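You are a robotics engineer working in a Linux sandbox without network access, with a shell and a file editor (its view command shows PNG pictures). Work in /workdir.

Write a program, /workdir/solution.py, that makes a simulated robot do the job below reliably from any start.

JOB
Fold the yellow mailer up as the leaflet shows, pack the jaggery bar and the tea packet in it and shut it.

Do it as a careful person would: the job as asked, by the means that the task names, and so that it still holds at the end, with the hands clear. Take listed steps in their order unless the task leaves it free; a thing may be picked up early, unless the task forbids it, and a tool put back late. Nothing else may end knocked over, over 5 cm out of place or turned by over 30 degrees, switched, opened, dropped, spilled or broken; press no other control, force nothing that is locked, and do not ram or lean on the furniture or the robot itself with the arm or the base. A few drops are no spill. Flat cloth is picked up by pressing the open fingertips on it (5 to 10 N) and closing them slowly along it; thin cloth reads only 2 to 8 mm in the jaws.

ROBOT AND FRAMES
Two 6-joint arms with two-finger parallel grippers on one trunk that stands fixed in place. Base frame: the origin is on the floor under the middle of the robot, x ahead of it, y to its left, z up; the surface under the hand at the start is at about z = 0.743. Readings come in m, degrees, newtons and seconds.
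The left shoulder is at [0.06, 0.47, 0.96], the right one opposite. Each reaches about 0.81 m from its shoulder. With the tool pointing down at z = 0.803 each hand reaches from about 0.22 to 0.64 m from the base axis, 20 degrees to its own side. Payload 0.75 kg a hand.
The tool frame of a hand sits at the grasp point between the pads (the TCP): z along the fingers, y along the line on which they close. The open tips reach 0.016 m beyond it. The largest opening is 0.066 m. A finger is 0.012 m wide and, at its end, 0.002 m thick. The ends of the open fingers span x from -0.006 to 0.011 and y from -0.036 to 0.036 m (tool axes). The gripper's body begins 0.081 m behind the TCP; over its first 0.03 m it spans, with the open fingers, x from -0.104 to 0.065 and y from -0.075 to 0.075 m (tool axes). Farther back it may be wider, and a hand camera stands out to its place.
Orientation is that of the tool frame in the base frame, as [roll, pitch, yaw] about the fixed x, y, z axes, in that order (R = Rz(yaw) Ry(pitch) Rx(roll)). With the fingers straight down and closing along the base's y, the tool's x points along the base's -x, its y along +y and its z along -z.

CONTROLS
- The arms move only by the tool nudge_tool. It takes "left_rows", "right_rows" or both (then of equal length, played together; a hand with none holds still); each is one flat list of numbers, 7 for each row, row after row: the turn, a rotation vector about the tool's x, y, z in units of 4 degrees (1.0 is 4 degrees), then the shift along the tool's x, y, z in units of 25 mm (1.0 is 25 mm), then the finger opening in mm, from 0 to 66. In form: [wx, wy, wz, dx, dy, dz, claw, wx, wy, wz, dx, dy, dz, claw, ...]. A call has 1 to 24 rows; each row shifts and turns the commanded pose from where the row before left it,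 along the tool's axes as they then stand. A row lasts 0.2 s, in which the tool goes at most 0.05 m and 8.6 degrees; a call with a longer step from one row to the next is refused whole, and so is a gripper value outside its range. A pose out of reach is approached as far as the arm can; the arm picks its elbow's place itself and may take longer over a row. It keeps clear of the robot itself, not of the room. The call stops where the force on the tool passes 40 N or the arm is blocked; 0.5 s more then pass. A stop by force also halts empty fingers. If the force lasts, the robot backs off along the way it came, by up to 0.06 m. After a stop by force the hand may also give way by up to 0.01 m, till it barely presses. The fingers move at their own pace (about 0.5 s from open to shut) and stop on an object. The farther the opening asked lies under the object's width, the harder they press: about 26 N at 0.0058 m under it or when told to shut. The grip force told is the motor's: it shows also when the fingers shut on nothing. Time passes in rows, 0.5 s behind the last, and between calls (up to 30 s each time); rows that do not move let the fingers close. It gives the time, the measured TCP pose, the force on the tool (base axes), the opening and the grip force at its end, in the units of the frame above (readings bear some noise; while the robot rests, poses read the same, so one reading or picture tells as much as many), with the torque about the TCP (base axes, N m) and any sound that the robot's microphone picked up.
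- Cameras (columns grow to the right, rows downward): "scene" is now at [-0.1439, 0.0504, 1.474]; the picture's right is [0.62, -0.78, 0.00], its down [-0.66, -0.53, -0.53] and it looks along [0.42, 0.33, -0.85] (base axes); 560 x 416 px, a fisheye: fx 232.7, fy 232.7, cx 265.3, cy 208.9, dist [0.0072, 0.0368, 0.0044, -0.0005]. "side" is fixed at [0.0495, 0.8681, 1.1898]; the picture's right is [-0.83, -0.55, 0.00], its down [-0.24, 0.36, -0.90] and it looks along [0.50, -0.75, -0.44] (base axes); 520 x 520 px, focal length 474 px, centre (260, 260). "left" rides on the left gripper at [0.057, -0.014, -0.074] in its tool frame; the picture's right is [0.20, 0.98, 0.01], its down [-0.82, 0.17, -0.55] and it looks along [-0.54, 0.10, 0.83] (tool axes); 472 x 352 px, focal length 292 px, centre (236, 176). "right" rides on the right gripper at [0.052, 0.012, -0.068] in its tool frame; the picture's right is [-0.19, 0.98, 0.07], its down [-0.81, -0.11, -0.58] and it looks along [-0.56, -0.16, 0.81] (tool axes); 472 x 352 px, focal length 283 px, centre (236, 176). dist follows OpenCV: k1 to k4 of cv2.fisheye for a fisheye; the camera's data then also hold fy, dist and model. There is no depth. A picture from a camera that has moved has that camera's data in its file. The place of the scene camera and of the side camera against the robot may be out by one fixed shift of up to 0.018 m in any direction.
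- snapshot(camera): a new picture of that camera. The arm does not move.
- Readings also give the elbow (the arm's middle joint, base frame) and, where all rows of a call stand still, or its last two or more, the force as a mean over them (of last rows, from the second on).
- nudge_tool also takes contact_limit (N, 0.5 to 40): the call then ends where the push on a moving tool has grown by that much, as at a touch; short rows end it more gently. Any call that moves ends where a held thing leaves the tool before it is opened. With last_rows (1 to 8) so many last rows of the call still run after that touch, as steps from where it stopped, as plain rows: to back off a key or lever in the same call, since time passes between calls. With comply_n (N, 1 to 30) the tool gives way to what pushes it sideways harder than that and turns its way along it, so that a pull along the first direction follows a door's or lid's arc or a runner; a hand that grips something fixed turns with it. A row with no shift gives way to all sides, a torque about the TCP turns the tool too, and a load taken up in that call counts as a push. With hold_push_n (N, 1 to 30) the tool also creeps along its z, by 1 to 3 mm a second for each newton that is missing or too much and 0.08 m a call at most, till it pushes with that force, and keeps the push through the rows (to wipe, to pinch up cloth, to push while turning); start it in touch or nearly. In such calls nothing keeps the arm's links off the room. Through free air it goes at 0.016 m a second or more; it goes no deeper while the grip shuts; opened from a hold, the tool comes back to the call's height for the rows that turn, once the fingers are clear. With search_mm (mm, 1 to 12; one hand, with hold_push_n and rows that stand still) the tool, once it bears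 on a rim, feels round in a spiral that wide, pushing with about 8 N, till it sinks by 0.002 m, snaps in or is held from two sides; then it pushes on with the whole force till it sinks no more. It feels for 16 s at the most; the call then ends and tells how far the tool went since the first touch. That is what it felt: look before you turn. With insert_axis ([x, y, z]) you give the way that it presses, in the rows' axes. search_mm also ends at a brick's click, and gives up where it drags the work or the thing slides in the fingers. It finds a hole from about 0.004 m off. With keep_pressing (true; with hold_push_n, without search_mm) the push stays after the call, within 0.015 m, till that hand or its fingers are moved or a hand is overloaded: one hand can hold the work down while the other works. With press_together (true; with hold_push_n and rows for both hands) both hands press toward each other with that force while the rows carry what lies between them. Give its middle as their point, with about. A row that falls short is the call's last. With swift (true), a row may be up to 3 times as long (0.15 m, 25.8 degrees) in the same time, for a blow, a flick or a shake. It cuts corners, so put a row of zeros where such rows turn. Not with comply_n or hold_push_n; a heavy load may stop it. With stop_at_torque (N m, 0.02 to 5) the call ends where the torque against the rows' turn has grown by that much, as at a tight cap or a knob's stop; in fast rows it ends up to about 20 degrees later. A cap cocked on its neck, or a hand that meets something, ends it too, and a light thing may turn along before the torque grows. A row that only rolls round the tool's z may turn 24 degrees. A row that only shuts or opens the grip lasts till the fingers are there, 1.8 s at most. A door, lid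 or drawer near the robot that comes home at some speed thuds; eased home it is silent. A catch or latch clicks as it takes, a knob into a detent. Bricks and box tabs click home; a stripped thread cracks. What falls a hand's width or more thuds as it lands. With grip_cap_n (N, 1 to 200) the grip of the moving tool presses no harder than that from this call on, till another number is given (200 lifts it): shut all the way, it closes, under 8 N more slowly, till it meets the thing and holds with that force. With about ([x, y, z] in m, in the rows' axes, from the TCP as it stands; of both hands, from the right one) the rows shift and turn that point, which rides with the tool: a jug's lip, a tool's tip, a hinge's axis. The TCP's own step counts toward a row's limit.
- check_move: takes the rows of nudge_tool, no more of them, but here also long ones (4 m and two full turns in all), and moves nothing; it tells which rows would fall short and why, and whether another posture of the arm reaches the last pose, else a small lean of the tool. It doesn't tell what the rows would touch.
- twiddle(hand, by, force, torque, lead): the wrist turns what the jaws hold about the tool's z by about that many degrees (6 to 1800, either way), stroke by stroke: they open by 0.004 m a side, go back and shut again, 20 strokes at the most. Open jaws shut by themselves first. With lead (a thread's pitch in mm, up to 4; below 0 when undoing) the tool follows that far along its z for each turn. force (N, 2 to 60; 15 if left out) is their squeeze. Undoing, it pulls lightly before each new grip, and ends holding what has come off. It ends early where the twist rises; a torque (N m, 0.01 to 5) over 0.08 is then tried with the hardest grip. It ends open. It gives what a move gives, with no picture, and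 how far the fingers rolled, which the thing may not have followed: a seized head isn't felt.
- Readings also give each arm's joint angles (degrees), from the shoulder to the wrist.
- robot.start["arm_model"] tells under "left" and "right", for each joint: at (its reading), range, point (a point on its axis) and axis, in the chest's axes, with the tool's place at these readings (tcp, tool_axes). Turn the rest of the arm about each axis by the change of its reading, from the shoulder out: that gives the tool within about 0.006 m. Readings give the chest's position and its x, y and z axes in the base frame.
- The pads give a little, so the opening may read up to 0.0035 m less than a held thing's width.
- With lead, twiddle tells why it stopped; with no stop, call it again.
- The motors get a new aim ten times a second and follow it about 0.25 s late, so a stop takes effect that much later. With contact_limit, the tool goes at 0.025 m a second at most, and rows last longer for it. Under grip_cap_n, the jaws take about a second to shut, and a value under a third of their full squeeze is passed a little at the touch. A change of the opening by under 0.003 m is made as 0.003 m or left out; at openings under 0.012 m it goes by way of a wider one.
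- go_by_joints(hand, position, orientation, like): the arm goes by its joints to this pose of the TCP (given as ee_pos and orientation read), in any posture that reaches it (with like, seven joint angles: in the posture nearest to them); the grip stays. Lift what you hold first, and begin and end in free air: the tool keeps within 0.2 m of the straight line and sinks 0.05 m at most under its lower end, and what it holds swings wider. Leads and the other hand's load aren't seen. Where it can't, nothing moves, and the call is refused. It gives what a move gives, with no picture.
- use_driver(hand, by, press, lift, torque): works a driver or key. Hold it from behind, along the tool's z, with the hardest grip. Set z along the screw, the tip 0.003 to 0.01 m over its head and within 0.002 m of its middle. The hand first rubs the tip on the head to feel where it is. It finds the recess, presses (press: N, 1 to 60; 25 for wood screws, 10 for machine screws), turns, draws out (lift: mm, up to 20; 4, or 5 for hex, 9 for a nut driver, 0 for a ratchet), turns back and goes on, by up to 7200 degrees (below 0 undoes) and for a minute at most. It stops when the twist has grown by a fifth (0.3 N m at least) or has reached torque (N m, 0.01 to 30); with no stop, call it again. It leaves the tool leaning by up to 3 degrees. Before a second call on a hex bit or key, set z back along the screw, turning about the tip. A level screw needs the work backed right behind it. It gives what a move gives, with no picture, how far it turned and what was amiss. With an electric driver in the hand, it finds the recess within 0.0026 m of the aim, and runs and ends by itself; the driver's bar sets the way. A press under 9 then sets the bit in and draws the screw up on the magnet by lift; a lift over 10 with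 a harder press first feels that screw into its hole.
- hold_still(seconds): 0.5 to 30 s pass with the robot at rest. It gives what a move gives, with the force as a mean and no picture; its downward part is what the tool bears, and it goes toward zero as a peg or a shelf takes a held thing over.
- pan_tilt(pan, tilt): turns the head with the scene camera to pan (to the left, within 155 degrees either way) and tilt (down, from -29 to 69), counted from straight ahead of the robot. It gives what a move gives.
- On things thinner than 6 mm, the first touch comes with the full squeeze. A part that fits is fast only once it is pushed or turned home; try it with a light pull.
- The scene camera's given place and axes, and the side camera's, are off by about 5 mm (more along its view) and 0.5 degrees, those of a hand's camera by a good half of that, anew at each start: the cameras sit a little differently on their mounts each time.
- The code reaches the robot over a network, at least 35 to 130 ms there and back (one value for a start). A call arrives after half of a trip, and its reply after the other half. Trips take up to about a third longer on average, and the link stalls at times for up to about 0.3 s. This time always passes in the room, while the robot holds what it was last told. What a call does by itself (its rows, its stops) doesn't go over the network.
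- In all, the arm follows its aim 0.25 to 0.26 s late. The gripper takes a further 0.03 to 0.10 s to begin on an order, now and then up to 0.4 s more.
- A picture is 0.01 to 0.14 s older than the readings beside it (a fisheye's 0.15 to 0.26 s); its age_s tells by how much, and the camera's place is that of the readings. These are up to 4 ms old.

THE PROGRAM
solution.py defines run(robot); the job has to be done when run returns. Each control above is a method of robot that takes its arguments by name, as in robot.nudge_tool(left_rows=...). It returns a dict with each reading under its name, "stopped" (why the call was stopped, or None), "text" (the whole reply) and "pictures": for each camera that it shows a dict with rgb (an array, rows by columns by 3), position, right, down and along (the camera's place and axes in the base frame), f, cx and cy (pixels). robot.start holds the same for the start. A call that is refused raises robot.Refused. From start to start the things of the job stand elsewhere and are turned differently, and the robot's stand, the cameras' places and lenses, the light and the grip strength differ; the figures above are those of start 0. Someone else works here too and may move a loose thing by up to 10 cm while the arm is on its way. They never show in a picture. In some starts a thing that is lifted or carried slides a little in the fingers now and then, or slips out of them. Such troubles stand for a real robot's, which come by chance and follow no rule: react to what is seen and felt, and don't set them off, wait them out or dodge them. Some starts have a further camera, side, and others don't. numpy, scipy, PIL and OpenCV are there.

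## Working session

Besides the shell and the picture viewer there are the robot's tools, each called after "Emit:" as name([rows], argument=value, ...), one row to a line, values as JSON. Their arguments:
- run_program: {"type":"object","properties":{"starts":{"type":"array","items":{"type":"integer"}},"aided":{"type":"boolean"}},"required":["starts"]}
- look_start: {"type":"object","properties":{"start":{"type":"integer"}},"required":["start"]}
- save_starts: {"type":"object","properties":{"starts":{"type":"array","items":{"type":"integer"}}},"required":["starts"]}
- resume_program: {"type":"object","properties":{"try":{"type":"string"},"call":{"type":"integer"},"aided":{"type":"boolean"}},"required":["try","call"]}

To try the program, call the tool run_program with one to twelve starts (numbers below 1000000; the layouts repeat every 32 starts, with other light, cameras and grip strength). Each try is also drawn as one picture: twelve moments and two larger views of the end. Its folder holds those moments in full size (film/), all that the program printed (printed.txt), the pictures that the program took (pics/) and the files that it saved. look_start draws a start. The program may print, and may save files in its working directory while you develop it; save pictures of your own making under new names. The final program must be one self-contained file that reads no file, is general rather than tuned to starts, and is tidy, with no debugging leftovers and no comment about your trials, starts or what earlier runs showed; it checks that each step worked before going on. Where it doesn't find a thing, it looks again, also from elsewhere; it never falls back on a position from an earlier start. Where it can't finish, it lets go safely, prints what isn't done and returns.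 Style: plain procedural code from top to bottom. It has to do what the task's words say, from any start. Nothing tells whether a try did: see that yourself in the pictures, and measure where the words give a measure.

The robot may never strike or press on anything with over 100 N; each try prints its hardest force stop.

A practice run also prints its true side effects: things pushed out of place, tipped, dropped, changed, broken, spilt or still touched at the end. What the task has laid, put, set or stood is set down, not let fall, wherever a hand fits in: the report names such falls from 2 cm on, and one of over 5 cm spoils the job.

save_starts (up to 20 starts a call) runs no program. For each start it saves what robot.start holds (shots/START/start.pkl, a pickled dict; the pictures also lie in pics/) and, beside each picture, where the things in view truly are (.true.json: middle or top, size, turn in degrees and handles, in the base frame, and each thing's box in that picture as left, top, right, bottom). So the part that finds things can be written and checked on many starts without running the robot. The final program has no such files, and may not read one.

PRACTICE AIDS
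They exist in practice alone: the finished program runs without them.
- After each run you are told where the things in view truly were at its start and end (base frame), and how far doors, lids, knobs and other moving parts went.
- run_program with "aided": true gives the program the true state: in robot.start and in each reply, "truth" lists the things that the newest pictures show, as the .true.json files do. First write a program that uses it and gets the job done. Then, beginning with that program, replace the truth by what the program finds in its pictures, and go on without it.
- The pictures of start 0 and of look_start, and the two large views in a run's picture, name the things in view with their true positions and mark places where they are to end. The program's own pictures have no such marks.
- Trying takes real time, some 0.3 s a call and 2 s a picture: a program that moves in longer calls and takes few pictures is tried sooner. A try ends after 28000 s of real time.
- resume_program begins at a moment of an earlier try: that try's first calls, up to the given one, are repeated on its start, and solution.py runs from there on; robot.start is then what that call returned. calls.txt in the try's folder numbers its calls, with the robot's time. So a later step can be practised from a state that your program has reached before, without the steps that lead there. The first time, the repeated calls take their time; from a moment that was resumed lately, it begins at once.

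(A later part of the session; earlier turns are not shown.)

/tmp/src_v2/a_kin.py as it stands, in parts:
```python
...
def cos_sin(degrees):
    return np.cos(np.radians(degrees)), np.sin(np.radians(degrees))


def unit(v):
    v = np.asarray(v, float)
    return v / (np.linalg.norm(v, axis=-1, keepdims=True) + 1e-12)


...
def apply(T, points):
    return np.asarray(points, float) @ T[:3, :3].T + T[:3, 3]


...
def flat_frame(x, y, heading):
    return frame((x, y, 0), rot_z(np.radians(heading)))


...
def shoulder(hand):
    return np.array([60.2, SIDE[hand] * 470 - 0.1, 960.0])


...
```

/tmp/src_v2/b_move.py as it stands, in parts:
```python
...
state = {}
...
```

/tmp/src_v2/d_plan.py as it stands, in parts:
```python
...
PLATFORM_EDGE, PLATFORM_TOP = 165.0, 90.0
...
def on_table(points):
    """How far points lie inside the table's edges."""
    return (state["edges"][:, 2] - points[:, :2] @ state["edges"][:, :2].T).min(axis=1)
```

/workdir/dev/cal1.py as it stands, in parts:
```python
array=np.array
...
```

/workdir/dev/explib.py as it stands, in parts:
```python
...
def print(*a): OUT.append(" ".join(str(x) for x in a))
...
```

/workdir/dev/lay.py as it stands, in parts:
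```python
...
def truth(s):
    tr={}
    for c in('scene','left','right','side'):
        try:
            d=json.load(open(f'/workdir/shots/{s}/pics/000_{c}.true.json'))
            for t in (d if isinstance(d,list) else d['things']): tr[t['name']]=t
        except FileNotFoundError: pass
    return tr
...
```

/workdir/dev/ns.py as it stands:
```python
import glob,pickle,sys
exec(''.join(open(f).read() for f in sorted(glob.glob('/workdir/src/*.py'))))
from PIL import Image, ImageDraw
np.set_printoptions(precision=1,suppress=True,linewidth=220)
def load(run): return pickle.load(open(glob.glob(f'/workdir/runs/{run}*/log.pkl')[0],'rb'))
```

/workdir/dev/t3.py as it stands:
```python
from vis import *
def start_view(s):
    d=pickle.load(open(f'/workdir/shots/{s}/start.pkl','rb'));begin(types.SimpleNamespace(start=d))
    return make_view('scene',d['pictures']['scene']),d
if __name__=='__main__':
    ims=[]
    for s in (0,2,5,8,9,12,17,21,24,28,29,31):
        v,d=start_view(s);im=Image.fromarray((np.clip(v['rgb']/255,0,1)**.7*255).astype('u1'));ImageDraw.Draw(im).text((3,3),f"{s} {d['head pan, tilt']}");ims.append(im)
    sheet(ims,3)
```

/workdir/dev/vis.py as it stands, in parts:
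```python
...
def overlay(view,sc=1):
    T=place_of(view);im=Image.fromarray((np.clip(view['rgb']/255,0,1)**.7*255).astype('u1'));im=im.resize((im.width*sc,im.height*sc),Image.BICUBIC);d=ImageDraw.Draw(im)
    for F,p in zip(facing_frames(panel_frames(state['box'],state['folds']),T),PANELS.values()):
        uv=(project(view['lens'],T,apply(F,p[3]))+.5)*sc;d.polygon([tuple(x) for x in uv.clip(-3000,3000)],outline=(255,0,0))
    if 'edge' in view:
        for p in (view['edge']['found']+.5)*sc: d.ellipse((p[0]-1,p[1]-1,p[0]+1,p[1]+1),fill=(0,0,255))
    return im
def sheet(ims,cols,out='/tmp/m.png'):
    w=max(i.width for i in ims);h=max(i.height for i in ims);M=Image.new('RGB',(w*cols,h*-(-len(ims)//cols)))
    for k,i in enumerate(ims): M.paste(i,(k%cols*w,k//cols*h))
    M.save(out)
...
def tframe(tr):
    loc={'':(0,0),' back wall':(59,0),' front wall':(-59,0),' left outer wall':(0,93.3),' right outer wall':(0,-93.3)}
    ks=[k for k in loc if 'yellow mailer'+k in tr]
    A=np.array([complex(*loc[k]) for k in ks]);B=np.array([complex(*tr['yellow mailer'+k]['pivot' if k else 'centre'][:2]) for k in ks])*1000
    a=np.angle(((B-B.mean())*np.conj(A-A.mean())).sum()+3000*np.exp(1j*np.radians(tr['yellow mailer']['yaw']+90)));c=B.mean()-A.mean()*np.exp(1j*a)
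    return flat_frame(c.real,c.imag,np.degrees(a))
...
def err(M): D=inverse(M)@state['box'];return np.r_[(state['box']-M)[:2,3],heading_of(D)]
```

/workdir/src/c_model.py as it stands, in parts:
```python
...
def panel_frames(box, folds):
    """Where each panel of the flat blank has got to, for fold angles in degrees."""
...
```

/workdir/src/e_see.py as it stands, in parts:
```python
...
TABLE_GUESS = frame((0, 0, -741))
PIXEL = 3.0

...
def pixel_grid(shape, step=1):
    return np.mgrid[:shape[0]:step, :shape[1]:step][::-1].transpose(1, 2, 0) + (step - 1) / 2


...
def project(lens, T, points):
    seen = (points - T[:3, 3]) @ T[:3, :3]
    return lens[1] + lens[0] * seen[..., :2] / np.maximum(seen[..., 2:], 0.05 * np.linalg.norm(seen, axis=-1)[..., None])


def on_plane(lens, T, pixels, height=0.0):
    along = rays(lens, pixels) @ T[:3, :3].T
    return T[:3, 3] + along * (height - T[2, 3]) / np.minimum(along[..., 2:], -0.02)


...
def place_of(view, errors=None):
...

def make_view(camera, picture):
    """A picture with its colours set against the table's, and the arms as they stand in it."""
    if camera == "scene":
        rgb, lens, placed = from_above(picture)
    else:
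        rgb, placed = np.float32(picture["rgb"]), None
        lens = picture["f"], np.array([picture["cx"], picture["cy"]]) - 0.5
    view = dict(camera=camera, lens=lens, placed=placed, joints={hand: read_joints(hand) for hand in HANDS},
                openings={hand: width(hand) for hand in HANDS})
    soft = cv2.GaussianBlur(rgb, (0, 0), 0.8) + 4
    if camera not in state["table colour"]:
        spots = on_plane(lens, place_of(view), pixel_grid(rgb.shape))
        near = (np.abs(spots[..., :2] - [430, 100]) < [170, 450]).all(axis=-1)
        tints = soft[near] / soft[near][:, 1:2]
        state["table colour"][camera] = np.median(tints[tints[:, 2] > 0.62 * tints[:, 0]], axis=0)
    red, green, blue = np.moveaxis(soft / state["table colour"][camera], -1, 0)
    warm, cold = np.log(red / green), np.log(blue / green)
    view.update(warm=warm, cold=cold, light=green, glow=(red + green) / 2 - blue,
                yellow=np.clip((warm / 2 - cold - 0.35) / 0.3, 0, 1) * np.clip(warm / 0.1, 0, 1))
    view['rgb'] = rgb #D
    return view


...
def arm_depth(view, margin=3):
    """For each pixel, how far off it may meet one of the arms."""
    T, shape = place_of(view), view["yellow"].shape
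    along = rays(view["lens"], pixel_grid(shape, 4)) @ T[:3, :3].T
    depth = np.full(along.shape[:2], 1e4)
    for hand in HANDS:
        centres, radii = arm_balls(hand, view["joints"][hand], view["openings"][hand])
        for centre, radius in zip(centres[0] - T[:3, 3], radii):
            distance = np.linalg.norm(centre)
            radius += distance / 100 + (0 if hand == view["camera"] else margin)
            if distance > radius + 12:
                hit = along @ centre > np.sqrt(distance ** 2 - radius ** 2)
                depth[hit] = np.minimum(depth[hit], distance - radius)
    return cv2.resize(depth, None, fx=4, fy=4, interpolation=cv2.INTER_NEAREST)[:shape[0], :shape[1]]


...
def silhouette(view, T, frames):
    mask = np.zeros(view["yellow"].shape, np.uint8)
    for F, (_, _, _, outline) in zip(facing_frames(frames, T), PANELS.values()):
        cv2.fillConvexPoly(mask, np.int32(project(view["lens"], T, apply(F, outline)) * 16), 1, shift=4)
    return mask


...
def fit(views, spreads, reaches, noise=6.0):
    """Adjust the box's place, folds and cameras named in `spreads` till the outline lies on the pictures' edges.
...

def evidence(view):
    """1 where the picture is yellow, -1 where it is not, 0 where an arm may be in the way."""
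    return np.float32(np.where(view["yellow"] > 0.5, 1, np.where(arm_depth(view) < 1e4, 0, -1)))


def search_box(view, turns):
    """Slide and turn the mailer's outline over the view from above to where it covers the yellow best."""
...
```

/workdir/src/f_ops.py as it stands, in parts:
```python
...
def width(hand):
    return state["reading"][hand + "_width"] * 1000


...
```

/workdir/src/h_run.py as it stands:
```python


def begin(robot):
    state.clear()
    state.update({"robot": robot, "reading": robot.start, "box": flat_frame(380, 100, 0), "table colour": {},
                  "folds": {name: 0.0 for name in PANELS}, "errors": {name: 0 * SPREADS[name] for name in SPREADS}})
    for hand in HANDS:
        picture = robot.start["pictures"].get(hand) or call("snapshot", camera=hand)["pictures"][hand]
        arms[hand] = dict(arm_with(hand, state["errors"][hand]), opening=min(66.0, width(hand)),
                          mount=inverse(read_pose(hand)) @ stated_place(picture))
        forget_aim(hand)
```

```bash
cd /workdir; for r in 043 045 046 048 050; do echo == $r; cat runs/${r}_start1/out.txt | sed 's/ t0 |//; s/  */ /g' | cut -c1-140 | head -22; done; cat runs/053_start1/out.txt | sed 's/ t0 |//; s/  */ /g; s/ [LR][oti]=[0-9]*//g' | cut -c1-170
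```

```text
== 043
drag [75. 11. 0.] 0.0
drag [7.8 4.4 0. ] 1.5637444853606586
drag [-4. 0. 0.] 1.1399975718015039
82 dragged M[0. 0.] 0.0 B=84 lid=1 Lbe=-15 Rfe=1 Rbe=-17 Lw=11
90 nudged l[-82.7 3.9 3.8] f[-3 2 2] M[5. 0.5] -0.5 B=84 lid=1 Lbe=-15 Rfe=1 Rbe=-17
93 pry w60.9 l[-84.3 4.4 0.5] f[ 1 -3 19] M[5. 0.7] -0.5 B=84 lid=1 Lbe=-15 Rfe=1 Rbe=-17
94 pried w59.4 l[-81.9 4.1 12.4] f[-12 8 24] M[5. 0.7] -0.5 F=24 B=84 lid=1 Lbe=-15 Rfe=1 Rbe=-17
97 pried M[0. 0.] 0.0 F=6 B=84 lid=1 Rfe=1 Lw=11
110 lifted l[-85. -44.6 48.2] f[-4 3 -5] M[ 0.6 -0.4] -0.1 F=50 B=84 lid=1 Lbe=-14 Rfe=1 Rbe=-17 Lw=11
112 pinched w2.1 l[-82.9 -47.1 27.4] f[-2 0 1] M[ 1.8 -0.8] -0.8 F=48 B=84 lid=1 Lbe=-14 Rfe=1 Rbe=-17
114 rolled l[-51.9 -47.7 36.2] f[-6 4 3] M[ 2.6 -1.4] -1.3 F=103 B=84 lid=1 Lbe=-14 Rfe=1 Rbe=-17 Lw=11
121 front M[0. 0.] 0.0 lid=1 Lbe=-14 Rfe=1 Rbe=-17 Lw=11
128 held r[-74.6 -40.4 33.1] f[0 1 1] M[0. 0.] -0.0 F=64 B=82 Lbe=-14 Rfe=1 Rbe=-17 Lw=11
131 ear 100 l[-58.6 88.1 40.8] f[-4 1 2] M[ 3.2 -2.6] -0.8 F=64 B=82 Lfe=1 Lbe=-14 Rfe=1 Rbe=-17 Lw=11
132 ear 140 l[-69.1 67.7 39.9] f[-6 3 2] M[10.1 -8.7] -3.5 F=64 B=82 Lfe=1 Lbe=-14 Rfe=1 Rbe=-17 Lw=11
134 ear shut w9.0 l[-80.8 67.1 42.2] f[1 1 5] M[ 14.8 -15.4] -7.1 F=65 B=82 Lfe=1 Lbe=-14 Rfe=1 Rbe=-17
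136 fe M[0. 0.] -0.0 F=64 B=82 Lbe=-14 Rfe=1 Rbe=-17 Lw=11
140 ear 100 l[48.4 80.2 24.8] f[-3 0 1] M[ 0.9 -1.3] -1.0 F=63 B=83 Lbe=-15 Rfe=1 Rbe=-17 Lw=11
141 ear 140 l[52.1 59.4 46.1] f[-3 1 1] M[ 0.3 -0.8] -0.5 F=63 B=83 Lbe=-12 Rfe=1 Rbe=-17 Lw=11
143 ear shut w2.1 l[59.8 57. 46.6] f[ 2 -1 0] M[-0.7 0.7] 0.4 F=63 B=88 Lbe=-9 Rfe=1 Rbe=-17 Lw=11
145 be M[0. 0.] -0.0 F=63 B=88 Lfe=1 Lbe=-11 Rfe=1 Lw=11
== 045
167 press 12 w8.4 l[ 4.3 90.2 24.5] f[ 6 -5 18] M[-1. -3.] -0.4 F=88 B=84 Lo=90 Lt=71 Li=109 Lfe=90 Lbe=90 Rfe=1 Lw=11
169 press 24 w8.4 l[ 4.3 90.4 24.1] f[ 8 -7 19] M[-1.2 -3. ] -0.2 F=88 B=84 Lo=90 Lt=73 Li=108 Lfe=90 Lbe=90 Rfe=1 Lw=11
171 cap14 w8.7 l[ 3.3 90. 20.2] f[ 5 -7 14] M[-3. -1.6] 0.2 F=88 B=84 Lo=90 Lt=78 Li=102 Lfe=90 Lbe=90 Rfe=1 Rbe=-17 Lw=11
173 down 4 w9.0 l[ 3. 90.5 17.2] f[ 3 -6 15] M[-3. -1.6] 0.2 F=88 B=84 Lo=90 Lt=79 Li=101 Lfe=90 Lbe=90 Rfe=1 Rbe=-17 Lw=11
 HEARD 174 heard: click, click
175 down 8 w9.3 l[ 2.4 90.3 11.9] f[ 2 -7 16] M[-3. -1.6] 0.2 F=88 B=84 Lo=90 Lt=80 Li=100 Lfe=90 Lbe=90 Rfe=1 Rbe=-17 Lw=11
178 open w15.6 l[ 5. 88. 17.4] f[-1 0 -3] M[-3.8 -0.4] 0.4 t1 | F=89 B=88 Lo=90 Lt=80 Li=100 Ro=1 Lfe=90 Lbe=90 Rfe=1 Rbe=-17 Lw=11
180 open w24.6 l[ 5.8 87.8 16.7] f[1 0 1] M[-3.8 -0.4] 0.4 t1 | F=89 B=88 Lo=90 Lt=80 Li=100 Ro=1 Lfe=90 Lbe=90 Rfe=1 Rbe=-17 Lw=11
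== 046
182 start M[0. 0.] -0.0 t1 | F=89 B=88 Lo=90 Lt=80 Li=100 Ro=1 Lfe=90 Rfe=1 Rbe=-17 Lw=11
186 free M[0. 0.] 0.0 F=89 B=88 Lo=90 Lt=80 Li=100 Lfe=90 Rfe=1 Rbe=-17 Lw=11
196 turned M[0. 0.] -0.0 F=89 B=88 Lo=90 Lt=80 Li=100 Lfe=90 Rfe=1 Rbe=-17 Lw=11
203 held r[-59.2 9.2 35.9] f[-4 -5 0] M[0. 0.] 0.0 F=89 B=88 Lo=90 Lt=80 Li=100 Lfe=90 Rfe=1 Lw=11
206 ploughed l[-54. -62.8 40. ] f[ 5 -3 1] M[ 1.1 -0.5] 0.7 F=90 B=88 Lo=90 Lt=80 Li=100 Lfe=90 Rfe=147 Rbe=-17
208 flap shut w6.6 l[-56.5 -59.9 39.6] f[-2 2 0] M[-0.3 -0.8] -0.4 F=90 B=88 Lo=90 Lt=80 Li=100 Lfe=90 Rfe=172 Rbe=-17
210 fe M[0. 0.] -0.0 F=90 B=88 Lo=90 Lt=80 Li=100 Lfe=90 Rfe=92 Rbe=-17
215 ploughed l[ 49.7 -64.3 47.6] f[ 3 -2 3] M[-0.1 1.2] 1.4 F=90 B=89 Lo=90 Lt=80 Li=100 Lfe=90 Rfe=92 Rbe=135
217 flap shut w6.0 l[ 57. -62.3 47.5] f[ 0 -4 6] M[-0.8 1.7] 1.1 F=90 B=90 Lo=90 Lt=80 Li=100 Lfe=90 Rfe=92 Rbe=172
219 be M[0. 0.] 0.0 F=90 B=90 Lo=90 Lt=80 Li=100 Lfe=90 Rfe=92 Rbe=89
225 rolled w22 l[ 3.6 -83.8 28.3] f[-6 5 2] M[-1.4 -2.7] -0.6 F=90 B=90 Lo=90 Lt=80 Li=100 Ro=89 Rt=96 Ri=67 Lfe=90 Rfe=90 Rbe=90
228 down w24.3 l[ 2.5 -82.7 20.2] f[ 2 2 24] M[-1.4 -2.7] -0.6 F=90 B=90 Lo=90 Lt=80 Li=100 Ro=89 Ri=68 Lfe=90 Lw=11
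230 down w24.6 l[ 1.7 -82. 16.5] f[ 0 2 24] M[-1.4 -2.7] -0.6 F=90 B=90 Lo=90 Lt=80 Li=100 Ro=89 Ri=69 Lfe=90 Lw=11
232 down w25.2 l[ 1.4 -81.9 13.8] f[ 3 0 25] M[-1.4 -2.7] -0.6 F=90 B=90 Lo=90 Lt=80 Li=100 Ro=89 Ri=70 Lfe=90 Lw=11
236 rolled M[0. 0.] -0.0 F=90 B=90 Lo=90 Lt=80 Li=100 Ro=62 Ri=47 Lfe=90 Lw=11
241 ploughed l[ 69.3 -65.1 110.6] f[ 6 -7 2] M[-15.8 9.8] 0.0 t1 | F=91 B=91 lid=18 Lo=90 Lt=80 Li=100 Ro=49 Ri=54 Lfe=90 Lw=11 Rw=21
243 flap shut w0.0 l[ 67.8 -55.8 113.3] f[ 4 -2 3] M[-8.2 4.5] -0.6 F=91 B=91 lid=11 Lo=90 Lt=80 Li=100 Ro=49 Ri=53 Lfe=90 Lw=11 Rw=9
246 wing M[0. 0.] 0.0 F=91 B=91 lid=13 Lo=90 Lt=80 Li=100 Ro=49 Ri=54 Lfe=90 Lw=9 Rw=11
== 048
225 rolled w36 l[ 5.3 -79.9 13.4] f[-1 2 3] M[-0.8 -3.1] -0.6 F=90 B=90 Lo=90 Lt=80 Li=100 Ro=89 Ri=60 Lfe=90 Rfe=90 Rbe=90
227 shut w8.4 l[ 4.5 -89.7 13.8] f[-7 4 -6] M[-2.3 -1.8] 0.3 F=90 B=90 Lo=90 Lt=80 Li=100 Ro=90 Ri=109 Lfe=90 Rfe=90 Rbe=90
 HEARD 229 heard: click, click
230 down w8.7 l[ 3.7 -89.8 5.4] f[ 12 -11 22] M[-3.6 -1.1] -0.4 F=90 B=90 Lo=90 Lt=80 Li=100 Lfe=90 Rfe=90 Rbe=90 Lw=11
232 down w8.7 l[ 3.7 -89.7 5.4] f[ 9 -10 24] M[-3.6 -1.1] -0.4 F=90 B=90 Lo=90 Lt=80 Li=100 Lfe=90 Rfe=90 Rbe=90 Lw=11
236 rolled M[0. 0.] -0.0 F=90 B=90 Lo=90 Lt=80 Li=100 Lfe=90 Rfe=90 Rbe=90 Lw=11
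243 10 l[ 2.3 -88.1 71.4] f[ 1 1 13] M[0. 0.] -0.0 F=91 B=90 Lo=90 Lt=80 Li=100 Lfe=90 Rfe=90 Rbe=90 Lw=11
245 20 l[ 2.1 -86.7 69.6] f[-1 0 27] M[0. 0.] -0.0 F=91 B=90 Lo=90 Lt=80 Li=100 Lfe=90 Rfe=90 Rbe=90 Lw=11
 STOP 246 stopped in row 1 (left hand): the force on the tool passed its limit at 44 N (the readings are from 
run:901 main:938 work:595 move:306 play:259 call:876 RuntimeError('guard')
== 050
263 2 l[ 57.2 61.5 220.3] f[-6 1 6] M[ 3.2 -1.9] -0.8 F=90 B=88 lid=-2 tuck=22 Lo=90 Lt=80 Li=100 Ro=90 Rt=80 Ri=100 Rfe=90 Lw=11
264 5 l[ 68.6 61.8 199.8] f[-5 1 6] M[ 3.2 -2.1] -0.9 F=90 B=85 lid=-14 tuck=71 Lo=90 Lt=80 Li=100 Ro=90 Rt=80 Ri=100 Rfe=90 Lw=11
265 8 l[ 87.3 61.7 163.8] f[-6 -1 6] M[ 3.2 -2.1] -0.9 F=90 B=85 lid=-30 tuck=120 Lo=90 Lt=80 Li=100 Ro=90 Rt=80 Ri=100 Rfe=90 Lw=-2
266 10 l[103. 62.1 136.3] f[-4 -1 6] M[ 3.2 -2.1] -0.9 F=90 B=86 lid=-40 tuck=150 Lo=90 Lt=80 Li=100 Ro=90 Rt=80 Ri=100 Rfe=90 Lw=-22
269 tuck w2.1 l[103.5 61.6 135.5] f[ 2 -1 5] M[ 3.2 -1.9] -0.8 F=90 B=86 lid=-41 tuck=151 Lo=90 Lt=80 Li=100 Ro=90 Rt=80 Ri=100 Rfe=90 Lw=-2
273 tuck M[0. 0.] -0.0 F=90 B=89 lid=-22 tuck=84 Lo=90 Lt=80 Li=100 Ro=90 Rt=80 Ri=100 Rfe=90 Lw=-8
277 ploughed l[ 69.9 74.6 118.6] f[-2 7 3] M[ 2.3 -5.4] -4.7 t2 | F=91 B=91 lid=12 tuck=84 Lo=90 Lt=80 Li=100 Ro=90 Rt=80 Ri=100 Rfe=90 Lw=3
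279 flap shut w0.0 l[ 78.5 52.2 113.3] f[-5 0 1] M[-0.8 -0.1] -0.2 F=91 B=91 lid=3 tuck=84 Lo=90 Lt=80 Li=100 Ro=90 Rt=80 Ri=100 Rfe=90 Lw=3
280 wing M[0. 0.] 0.0 F=91 B=91 lid=3 tuck=84 Lo=90 Lt=80 Li=100 Ro=90 Rt=80 Ri=100 Rfe=90 Lw=32
283 free M[0. 0.] -0.0 B=91 lid=3 tuck=84 Lo=90 Lt=80 Li=100 Ro=90 Rt=80 Ri=100 Rfe=90 Lw=32
287 ploughed r[ 88.7 -41.7 118.7] f[-2 -5 3] M[-26.8 13.3] -15.6 F=91 B=91 lid=3 tuck=84 Lo=90 Lt=80 Li=100 Ro=90 Rt=80 Ri=100 Rfe=90 Lw=32 
289 flap shut w0.0 r[ 94.8 -39.1 119. ] f[0 1 2] M[-26.8 13.3] -15.6 F=91 B=91 lid=3 tuck=84 Lo=90 Lt=80 Li=100 Ro=90 Rt=80 Ri=100 Rfe=90 Lw
290 wing M[0. 0.] -0.0 B=91 lid=3 tuck=84 Lo=90 Lt=80 Li=100 Ro=90 Rt=80 Ri=100 Rfe=90 Lw=32 Rw=2
293 wings M[0. 0.] 0.0 B=91 lid=3 tuck=84 Lo=90 Lt=80 Li=100 Ro=90 Rt=80 Ri=100 Rfe=90 Lw=32 Rw=1
305 turned M[0. 0.] 0.0 t2 | F=90 B=91 lid=-1 tuck=76 Lo=90 Lt=80 Li=100 Ro=90 Rt=80 Ri=100 Rfe=90 Rw=1
316 half l[-158.9 -101.6 113.1] f[-2 5 1] r[-183. -160.7 47.9] f[-4 -1 2] M[0. 0.] -0.0 F=91 B=90 lid=46 tuck=90 Lo=90 Lt=95 Li=84 Ro=90 Rt=
run:918 main:963 work:595 move:306 line_steps:286 Trouble("a pose is out of the right arm's reach")
265 tuck w2.1 l[ 19.1 60.6 156.7] f[-6 0 2] M[ 4. -1.7] -0.7 F=90 B=90 lid=3 tuck=122 Lw=-4
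269 tuck M[0. 0.] -0.0 F=90 B=90 lid=2 tuck=61 Lw=3
273 ploughed l[ 49.1 55.9 115.7] f[-7 2 2] M[ 0.1 -1.8] -1.1 F=91 B=89 lid=-2 tuck=61 Lw=134
275 flap shut w6.0 l[ 56.9 53.4 116.9] f[1 2 1] M[-0.1 -1.3] -0.7 F=91 B=89 tuck=61 Lw=172
286 ploughed r[ 72.3 -53.9 119. ] f[-4 -7 1] M[-0.3 -2.7] 2.7 t2 | F=90 B=89 lid=-22 tuck=61 Lw=172 Rw=139
288 flap shut w8.1 r[ 82.4 -50.9 115.3] f[-2 -1 1] M[-1.6 -0.7] 0.4 t2 | F=90 B=89 lid=-21 tuck=61 Lw=172 Rw=172
292 wings M[0. 0.] 0.0 F=90 B=89 lid=-21 tuck=61 Lw=104 Rw=99
316 in 51.0 51.0 r[18.5 1.6 16.6] f[-10 5 0] M[-0. -0.1] -0.1 F=90 B=89 lid=-21 tuck=61 Lw=104 Rw=98
320 out M[ 2. -0.7] 0.5 F=90 B=89 lid=-21 tuck=61 Lw=104 Rw=98
[19.8 -2.6 12.5]
330 in 53.7 53.7 r[16.9 0.9 37.2] f[-9 4 0] M[0. 0.] 0.0 F=90 B=89 lid=-21 tuck=61 Lw=104 Rw=98
334 out M[0. 0.] 0.0 F=90 B=89 lid=-21 tuck=61 Lw=104 Rw=98
[16.8 -2.1 31.5]
343 half l[ -5.6 -0.5 135.7] f[6 4 2] r[-46.4 -0.9 70.3] f[-3 2 17] M[0. 0.] 0.0 F=91 B=91 lid=42 tuck=61 Lw=103 Rw=98
345 around M[-2. 0.] 0.0 F=90 B=91 lid=41 tuck=61 Lw=103
348 steered l[ -7.6 -0.4 135.1] f[5 2 2] r[-38.1 -3.8 112.3] f[-9 2 4] M[ 1.6 -0. ] 0.0 F=90 B=91 lid=43 tuck=115 Lw=103 Rw=98
349 52 l[-15.6 -0.9 127.2] f[6 4 2] r[-43.4 -1.2 101.4] f[-1 -1 2] M[ 2.8 -0.4] -0.1 F=90 B=91 lid=51 tuck=114 Lw=103 Rw=98
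350 58 l[-21.7 -0.6 118.8] f[4 3 3] r[-48. -1. 90.9] f[-2 0 2] M[ 2.8 -0.4] -0.1 F=90 B=91 lid=57 tuck=113 Lw=103 Rw=98
351 63 l[-25.5 -0.7 112.7] f[6 3 2] r[-50.9 -0.8 84.1] f[-2 -1 3] M[ 2.8 -0.4] -0.1 F=90 B=91 lid=62 tuck=110 Lw=103 Rw=98
352 67 l[-29.2 -0.6 106.5] f[5 3 2] r[-54. -0.4 79.1] f[-1 0 2] M[ 3.8 -0.4] -0.1 F=90 B=91 lid=66 tuck=107 Lw=103 Rw=98
355 off l[-30.4 -0.6 105.6] f[5 2 2] M[ 4.8 -0.3] -0.2 F=90 lid=67 tuck=104 Lw=103
356 76 l[-34.2 -0.7 94.4] f[4 2 3] M[ 4. -0.3] -0.5 F=90 lid=75 tuck=101 Lw=103
357 84 l[-36.9 -0.2 79.1] f[5 3 3] M[ 4. -0.3] -0.5 F=90 lid=84 tuck=95 Lw=103
358 90 l[-36.9 0. 68.8] f[4 3 4] M[ 4. -0.3] -0.5 F=89 lid=91 tuck=88 Lw=103
359 90 l[-36.8 -0. 68.5] f[ 1 0 13] M[ 4. -0.3] -0.5 F=89 lid=91 tuck=88 Lw=103
361 eased M[ 4. -0.3] -0.5 F=89 lid=91 tuck=88 Lw=103
365 free M[ 4. -0.3] -0.5 F=89 lid=91 tuck=88 Lw=103
367 later M[ 4. -0.3] -0.5 F=89 lid=91 tuck=88
```

```bash
cd /workdir; grep -A26 "^def drag" runs/043_start1/solution.py | head -50; sed -n '/^def main/,$p' runs/043_start1/solution.py | cut -c1-260; sed -n '/^def main/,$p' runs/044_start1/solution.py | cut -c1-260;  cat runs/044_start1/out.txt | sed 's/ t0 |//; s/  */ /g' | cut -c1-140 | head -12; sed -n '/^def main/,$p' runs/046_start1/solution.py | cut -c1-260; grep -l "held thing" runs/*/out.txt; grep -h -B1 -A1 "held thing" runs/*/out.txt | cut -c1-120; cat dev/col.py | head -50
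```

```text
def drag(goal,p=(30,20,3),R=attitude(0,0,0)):
    travel('left',[raised(at(p,R),30)],66)
    for i in range(3):
        see();d=goal[:3,3]-state['box'][:3,3]
        say('drag',d,heading_of(inverse(goal)@state['box']))
        if np.linalg.norm(d)<8: break
        move('left',[(raised(at(p,R),6),66)],free=True);settle('left')
        move('left',[(at(p,R),66,-5*UP)],speed=15)
        state['box']=goal;f=unit(d)*6-5*UP
        move('left',[(arms['left']['goal'],66,f),(at(p,R),66,f)],speed=25)
        move('left',[(raised(at(p,R),30),66)],free=True)
def main():
    state['folds']={'back':85};state['obstacles']=[]
    drag(flat_frame(465,170,0),(-20,0,3),attitude(-60,12,0));see();st('dragged')
    pry('left',(-59,0),(-1,0),56,20,1,cap=14,press=22);see();st('pried')
    lift_front();see(F=60)
    carry('left',flat_frame(415,160,0));let_go('left');travel('left',[at((-40,200,100),attitude(-90,40,90))],66)
    see(F=55);st('front')
    hold_front('right',-38,48);see(F=90);st('held','right')
    fold_ear('left','left','front');see(Lfe=95);st('fe')
    fold_ear('left','left','back');see(Lbe=95);st('be')
    if state['folds']['left back ear']<70: return
    roll_side('left','left');see();st('rolled');snap('side')
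def main():
    state['folds']={'back':85};state['obstacles']=[]
    drag(flat_frame(465,170,0),(-20,0,3),attitude(-60,12,0));see();st('dragged')
    pry('left',(-59,0),(-1,0),56,20,1,cap=14,press=22);see();st('pried')
    lift_front();see(F=60)
    carry('left',flat_frame(415,160,0));let_go('left');travel('left',[at((-40,200,100),attitude(-90,40,90))],66)
    see(F=55);st('front')
    hold_front('right',-38,48);see(F=90);st('held','right')
    fold_ear('left','left','front');see(Lfe=95);st('fe')
    fold_ear('left','left','back');see(Lbe=95);st('be')
    if state['folds']['left back ear']<70: return
    roll_side('left','left');see();st('rolled');snap('side')
def main():
    see(F=60,Lbe=-15)
    carry('left',flat_frame(415,160,18));let_go('left');travel('left',[at((-40,200,100),attitude(-90,40,90))],66)
    see(F=58);st('front')
    hold_front('right',-38,44);see(F=90);st('held','right')
    carry('right',flat_frame(400,165,0));see();st('carried')
    fold_ear('left','left','front');see(Lfe=95);st('fe')
    fold_ear('left','left','back');see(Lbe=95);st('be')
    if state['folds']['left back ear']<70: return
    roll_side('left','left');see();st('rolled');snap('side')
121 front M[0. 0.] 0.0 lid=1 Lbe=-14 Rfe=1 Rbe=-17 Lw=11
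127 held r[-60.5 -40.7 38.5] f[-6 -3 3] M[0. 0.] 0.0 t1 | F=88 B=82 Ro=1 Rfe=1 Rbe=-17 Lw=11
129 carried M[0. 0.] -0.0 t2 | F=87 B=82 Ro=1 Rfe=1 Rbe=-17
132 ear 100 l[-55.9 87.8 41.3] f[-2 2 2] M[ 1.8 -1.6] -0.8 t2 | F=86 B=82 Ro=1 Lfe=104 Lbe=-14 Rfe=1 Rbe=-17 Lw=11
133 ear 140 l[-51. 63.7 40.5] f[-3 2 2] M[ 0. -0.2] -0.0 t2 | F=86 B=82 Ro=1 Lfe=141 Lbe=-14 Rfe=1 Rbe=-17 Lw=11
135 ear shut w6.3 l[-58.4 61.8 42.2] f[ 2 -1 2] M[ 0.6 -0.8] -0.6 t2 | F=86 B=82 Lfe=172 Lbe=-14 Rfe=1 Rbe=-17 Lw=11
137 fe M[0. 0.] -0.0 t2 | F=86 B=82 Lfe=92 Lbe=-14 Rfe=1 Rbe=-17 Lw=11
141 ear 100 l[52.3 76.5 24.6] f[-2 2 2] M[-2. 1.] 0.7 t2 | F=87 B=84 Lfe=92 Lbe=110 Rfe=1 Rbe=-17 Lw=11
142 ear 140 l[53.2 59.3 44.7] f[-3 1 1] M[-1.2 0.2] 0.2 t2 | F=86 B=80 Lfe=92 Lbe=136 Rfe=1 Rbe=-17 Lw=11
144 ear shut w6.6 l[58.6 57.6 46.6] f[ 0 0 -2] M[-0.2 -0. ] 0.2 t2 | F=86 B=89 Lfe=92 Lbe=172 Rfe=1 Rbe=-17 Lw=11
146 be M[0. 0.] 0.0 t2 | F=86 B=84 Lfe=92 Lbe=91 Rfe=1 Rbe=-17 Lw=11
149 under l[ 10.9 226.6 5. ] f[ 4 6 -4] M[-4.9 -6.7] 0.1 t10 | F=80 B=83 Lo=1 Lfe=92 Lbe=91 Rfe=1 Rbe=-17
def main():
    prep();grip('left',36);withdraw('left',70,0);see();st('start')
    let_go('right',110);park('right');see(F=84);st('free')
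    w=hold_way('left',0,25);hold_front('left',w);carry('left',flat_frame(440,190,-90),30);carry('left',flat_frame(385,70,-185),30);let_go('left',80);see();st('turned')
    approach('left',[(raised(ear_way('right','front')[0][0],60),66)])
    hold_front('right',hold_way('left',42,8));see(F=90);st('held','right')
    fold_flap('left',ear_way('right','front'));see(Rfe=95);st('fe')
    fold_flap('left',ear_way('right','back'));see(Rbe=95);st('be')
    if state['folds']['right back ear']<70: return
    roll_side('left','right');see(Ro=90,Rt=90,Ri=90);st('rolled')
    fold_flap('left',wing_way('right'),3);see(Rw=98);st('wing');snap('side')
runs/017_start1/out.txt
runs/041_start1/out.txt
Lo 7 push 12 [  1.4 226.   -0.7] 0 -> [  1.4 219.2  29.9] 62 [0, 13, 14] [-0.  -1.4]
  STOP 77 stopped in row 4 (left hand): the held thing left the tool; the commanded pose is now the measured o
Lbe 16 cap 3 [ 85.1 134.3   2.5] 26 -> [ 85.1 126.7  19.6] 13 [40] [ 0.2 -0. ]
Lo 16 cap 3 [  0.7 204.1   5.8] 0 -> [  0.9 197.7  39.8] 0 [0, 0, 0] [  1.  -10.2]
  STOP 95 stopped in row 4 (left hand): the held thing left the tool; the commanded pose is now the measured o
Lbe 16 cap 5 [ 84.7 134.4   1.3] 28 -> [ 85.2 125.9  17.3] 14 [34] [ 0.8 -4.8]
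--
179 away M[0. 0.] -0.0 t0 | F=87 B=82 Lo=90 Lt=60 Li=120 Lfe=90 Rfe=-12 Rbe=-1 Lw=11
  STOP 180 stopped in row 4 (right hand): the held thing left the tool; the commanded pose is now the measured 
184 push 3 w8.7 r[ 45.5 -72.7  37.4] f[ 5  4 -5] M[ 5.2 -0.6] 3.0 t0 | F=86 B=82 Lo=90 Lt=60 Li=119 Lfe=90 Rfe=-10 Rbe=-
from ns import *
from scipy.spatial import cKDTree
def loft(secs,step=4):
    P=[]
    for a,b in zip(secs,secs[1:]):
        a,b=np.array(a,float),np.array(b,float)
        ts=np.linspace(0,1,int(abs(a[0]-b[0])/step)+2)
        for t in ts:
            z,x0,x1,y0,y1=a+(b-a)*t
            xs=np.linspace(x0,x1,int(abs(x1-x0)/step)+2);ys=np.linspace(y0,y1,int(abs(y1-y0)/step)+2)
            P+=[(x,y,z) for x in xs for y in ys if t in(0,1) or x in(x0,x1) or y in(y0,y1)]
    return np.array(P)
FING=loft([(0,-2,8,0,1.5),(-45,-22,16,0,21),(-66,-30,25,4,26),(-90,-23,17,5,26),(-97,-23,14,0,26)],3)
def parts(hand,w):
    cy=-14*SIDE[hand]
    return dict(fp=FING+[0,w/2,0],fm=(FING+[0,w/2,0])*[1,-1,1],cam=CAM+[0,cy,0],**BODY)
CAM=loft([(-86,42,62,-10,10),(-108,44,64,-10,10),(-125,12,30,-10,10)])
BODY=dict(rail=loft([(-97,-33,14,-76,76),(-118,-33,14,-76,76)]),motor=loft([(-118,-42,12,-22,22),(-150,-42,12,-22,22)],6),
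 dummy=loft([(-113,-104,-70,-22,22),(-135,-115,-55,-22,22),(-160,-115,-30,-22,22)],5),wrist=loft([(-150,-35,35,-35,35),(-250,-35,35,-35,35)],8))
def cloud(hand,T,w,box=None):
    d={k:apply(T,p) for k,p in parts(hand,w).items()}
    if box is not None:
        q=solve_arm(hand,frame((0,0,741))@box@T)[0]
        if q is not None:
            pts=apply(inverse(frame((0,0,741))@box),chain(hand,q)[2]);u=unit(pts[3]-pts[2]);a=unit(np.cross(u,UP));b=np.cross(u,a)
            d['fore']=np.array([pts[2]+(pts[3]-pts[2])*t+32*(a*np.cos(f)+b*np.sin(f)) for t in np.linspace(0,1,30) for f in np.arange(0,6.28,.3)])
    return d
def pdist(name,F,P):
    Q=apply(inverse(F),P);o=PANELS[name][3][:,:2];e=np.roll(o,-1,0)-o
    n=unit(np.c_[e[:,1],-e[:,0]]);n*=np.sign(((o-o.mean(0))*n).sum(1))[:,None]
    d=(Q[:,:2]@n.T-(o*n).sum(1)).max(1);z=np.abs(Q[:,2]-1.5)-1.5
    return np.where((d>0)&(z>0),np.hypot(d,z),np.maximum(d,z))
def check(hand,T,w,folds,other=None,boxes=((390,170,0),),lim=8,tipfree=12):
    """T in mailer frame."""
    B=flat_frame(*boxes[0]);C=cloud(hand,T,w,B);fr=panel_frames(np.eye(4),folds);out={}
    for k,P in C.items():
        if k in('fp','fm'): P=P[FING[:,2]<-tipfree]
        for n,F in fr.items():
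            d=pdist(n,F,P).min()
            if d<(lim if k[0]!='f' else 3): out[k+':'+n]=d
        if P[:,2].min()<(lim if k[0]!='f' else 1): out[k+':table']=P[:,2].min()
        W=apply(B,P);d=np.hypot(np.maximum(W[:,0]-165,0),np.maximum(W[:,2]-90,0)).min()
        if d<35: out[k+':platform']=d
    if other is not None:
        O=cloud(OTHER[hand],*other,B);names=np.concatenate([[k]*len(p) for k,p in O.items()]);t=cKDTree(np.vstack(list(O.values())))
        for k,P in C.items():
            d,i=t.query(P,distance_upper_bound=40)
            if d.min()<30: out[k+':other '+names[i[d.argmin()]]]=d.min()
    for b in boxes:
        q=solve_arm(hand,frame((0,0,741))@flat_frame(*b)@T);q=max(q,key=joint_margin)
```

```bash
cd /workdir; python3 - <<'E'
import re
s=open('src/e_see.py').read()
old=s[s.index('    soft = cv2.GaussianBlur(rgb'):s.index("    view['rgb'] = rgb #D")]
new='''    soft = cv2.GaussianBlur(rgb, (0, 0), 0.8) + 4
    if camera not in state["colours"]:
        state["colours"][camera] = learn_colours(view, soft)
    table, strength = state["colours"][camera]
    red, green, blue = np.moveaxis(soft / table, -1, 0)
    warm, cold = np.log(red / green), np.log(blue / green)
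    view.update(warm=warm, cold=cold, light=green, glow=(red + green) / 2 - blue,
                yellow=np.clip((warm / 2 - cold) / strength * 4 - 1.2, 0, 1) * np.clip(warm / 0.1, 0, 1))
'''
s=s.replace(old,new)
s=s.replace('''def make_view(''','''def learn_colours(view, rgb):
    """The table's tint in this camera, and how far the mailer's yellow lies from it."""
    spots = on_plane(view["lens"], place_of(view), pixel_grid(rgb.shape))
    near = (np.abs(spots[..., :2] - [450, 100]) < [190, 450]).all(axis=-1) & (arm_depth(view) == FAR)
    tints = np.log(rgb[near] / rgb[near][:, 1:2])
    table = np.median(tints[tints[:, 0] < np.percentile(tints[:, 0], 12) + 0.1], axis=0)
    yellowness = (tints - table) @ [0.5, 0, -1]
    return np.exp(table), np.clip(np.median(np.r_[yellowness[yellowness > 0.45], 1]), 0.7, 1.3)


def make_view(''')
s=s.replace('PIXEL = 3.0','PIXEL, FAR = 3.0, 1e4').replace('along.shape[:2], 1e4','along.shape[:2], FAR').replace('arm_depth(view) < 1e4','hidden(view)')
s=s.replace('''def evidence(view):
    """1 where the picture is yellow, -1 where it is not, 0 where an arm may be in the way."""''','''def hidden(view):
    """Where an arm or the robot's platform may be in the way."""
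    beyond = on_plane(view["lens"], place_of(view), pixel_grid(view["yellow"].shape), PLATFORM_TOP)[..., 0]
    return (arm_depth(view) < FAR) | (beyond < PLATFORM_EDGE + 15)


def evidence(view):
    """1 where the picture is yellow, -1 where it is not, 0 where the robot may hide it."""''')
s=s.rstrip()+'''


# ---------------------------------------------------------------- finding the other things

PACKETS = ("jaggery bar", "tea packet")
PACKET_FOOT, PACKET_TOP = 4.0, 24.0


def shaped(mask, operation, size):
    return cv2.morphologyEx(np.uint8(mask), operation, cv2.getStructuringElement(cv2.MORPH_ELLIPSE, (size, size))) > 0


def outlines(mask):
    return [c[:, 0] for c in cv2.findContours(np.uint8(mask), cv2.RETR_EXTERNAL, cv2.CHAIN_APPROX_NONE)[0]]


def filled(shape, outline):
    return cv2.fillPoly(np.zeros(shape, np.uint8), [np.int32(outline)], 1) > 0


def mailer_mask(view):
    return silhouette(view, place_of(view), panel_frames(state["box"], state["folds"])) > 0


def packet_colour(view, name):
    warm, cold = view["warm"], view["cold"]
    return (warm + cold < -0.22) & (warm < -0.04) if name == "tea packet" else (warm - cold / 2 > 0.5) & (warm > 0.33)


def packet_points(packet, count=2):
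    """Points through a packet, which is given as x, y, heading, length and width."""
    grid = np.mgrid[-0.5:0.5:count * 1j, -0.5:0.5:count * 1j, PACKET_FOOT:PACKET_TOP:2j].reshape(3, -1).T
    return apply(flat_frame(*packet[:3]), grid * [*packet[3:], 1])


def find_packet(view, name):
    """The patch of the packet's colour that is most like a flat block of its size within the right arm's reach."""
    T, lens, found = place_of(view), view["lens"], []
    directions = np.array(cos_sin(np.arange(0, 360, 10)))
    mask = packet_colour(view, name) & ~shaped(mailer_mask(view), cv2.MORPH_DILATE, 7)
    for outline in outlines(shaped(shaped(mask, cv2.MORPH_CLOSE, 9), cv2.MORPH_OPEN, 3)):
        spots = on_plane(lens, T, outline, PACKET_TOP - 5)
        (x, y), sides, heading = cv2.minAreaRect(np.float32(spots[:, :2]))
        if not (75 < max(sides) < 145 and 35 < min(sides) < 85) or np.hypot(*([x, y] - shoulder("right")[:2])) > 700:
            continue
        scale, reach = np.linalg.norm(spots[0] - T[:3, 3]) / lens[0], (outline @ directions).max(axis=0)

        def misses(p):
            off = ((project(lens, T, packet_points(p[:5])) @ directions).max(axis=0) + p[5] - reach) * scale
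            return np.r_[off, 3 * (p[3] - 2 * p[4]), 3 * p[5]]

        best = least_squares(misses, [x, y, heading + 90 * (sides[1] > sides[0]), 102, 51, 0], loss="soft_l1")
        found.append((np.std(best.fun) + max(abs(best.x[3] - 103) - 12, 0) / 2, best.x[:5]))
    misfit, packet = min(found, key=lambda option: option[0], default=(np.inf, None))
    state['misfit'] = misfit #D
    return packet if misfit < 3.5 else None


def map_table(view):
    """The table's edges, and points on the things that stand on it besides the mailer."""
    shape = view["yellow"].shape
    spots = on_plane(view["lens"], place_of(view), pixel_grid(shape))
    tint = np.hypot(*(cv2.GaussianBlur(np.float32(c), (0, 0), 1.2) for c in (view["warm"], 0.7 * view["cold"])))
    bare = shaped(tint < 0.11, cv2.MORPH_OPEN, 7)
    mailer = shaped(mailer_mask(view), cv2.MORPH_DILATE, 15)
    patches = [outline for outline in outlines(bare) if cv2.contourArea(outline) > 600]
    corners = cv2.approxPolyDP(cv2.convexHull(np.vstack(patches)), 1.5, True)[:, 0]
    rim = spots[corners[:, 1], corners[:, 0], :2]
    outwards = unit((np.roll(rim, -1, axis=0) - rim)[:, ::-1] * [1, -1])
    outwards *= np.sign(outwards[0] @ (rim[0] - rim.mean(axis=0)))
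    state["edges"] = np.c_[outwards, (outwards * rim).sum(axis=1)]

    taken = shaped(filled(shape, corners) & ~bare & ~mailer & (arm_depth(view, 12) == FAR), cv2.MORPH_OPEN, 9)
    packets = [packet for packet in state["packets"].values() if packet is not None]
    tops = np.full(shape, 60.0)
    for packet in packets:
        tops[np.linalg.norm(spots[..., :2] - packet[:2], axis=-1) < 105] = 14
    for outline in outlines(taken & (tops > 14)):
        if max(cv2.minAreaRect(outline)[1]) * PIXEL > 310:
            tops[filled(shape, outline)] = 250
    slope = 10 + 3 * PIXEL * cv2.distanceTransform(np.uint8(taken), cv2.DIST_L2, 3)
    spots[..., 2] = np.minimum(tops, slope)
    state["obstacles"] = np.vstack([spots[::3, ::3][taken[::3, ::3]], *(packet_points(p, 8) for p in packets), [[0, 0, -FAR]]])


'''
open('src/e_see.py','w').write(s)
s=open('src/h_run.py').read().replace('"table colour": {}','"colours": {}')
open('src/h_run.py','w').write(s)
E
cd dev; python3 - <<'E'
from t3 import *
ims=[]
for s in range(32):
    v,d=start_view(s);tr=truth(s);search_box(v,range(-180,180,6));r=fit([v],{'box':[30,30,10]},[14,8,5]);e=err(tframe(tr))
    o=[];state['packets']={}
    for n in PACKETS:
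        p=state['packets'][n]=find_packet(v,n);t=tr[n]
        o.append(f"{state['misfit']:.1f} "+('-' if p is None else str(np.r_[p[:2]-np.array(t['centre'][:2])*1000-e[:2],(p[2]-t['yaw']+90)%180-90,p[3]-t['size'][0]*1000].round().astype(int))))
    map_table(v);print(s,r[0],e,round(state['colours']['scene'][1],2),*o,len(state['obstacles']))
    if s in(0,2,5,8,9,12,17,21,24,28,29,31):
        im=overlay(v);D=ImageDraw.Draw(im);P=state['obstacles']
        for p,z in zip(project(v['lens'],place_of(v),P*[1,1,0]),P[:,2]): D.point(tuple(p),fill=(255,0,0) if z>61 else (0,255,255) if z>25 else (255,0,255))
        g=pixel_grid((300,450));m=on_table(on_plane(v['lens'],place_of(v),g).reshape(-1,3));[D.point(tuple(p),fill='white') for p in g.reshape(-1,2)[np.abs(m)<2]]
        ims.append(im)
sheet(ims,3)
E
```

```text
Traceback (most recent call last):
  File "<stdin>", line 4, in <module>
  File "/workdir/dev/t3.py", line 4, in start_view
    return make_view('scene',d['pictures']['scene']),d
           ~~~~~~~~~^^^^^^^^^^^^^^^^^^^^^^^^^^^^^^^^
  File "<string>", line 619, in make_view
  File "<string>", line 601, in learn_colours
  File "<string>", line 635, in arm_depth
KeyError: 'yellow'
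```

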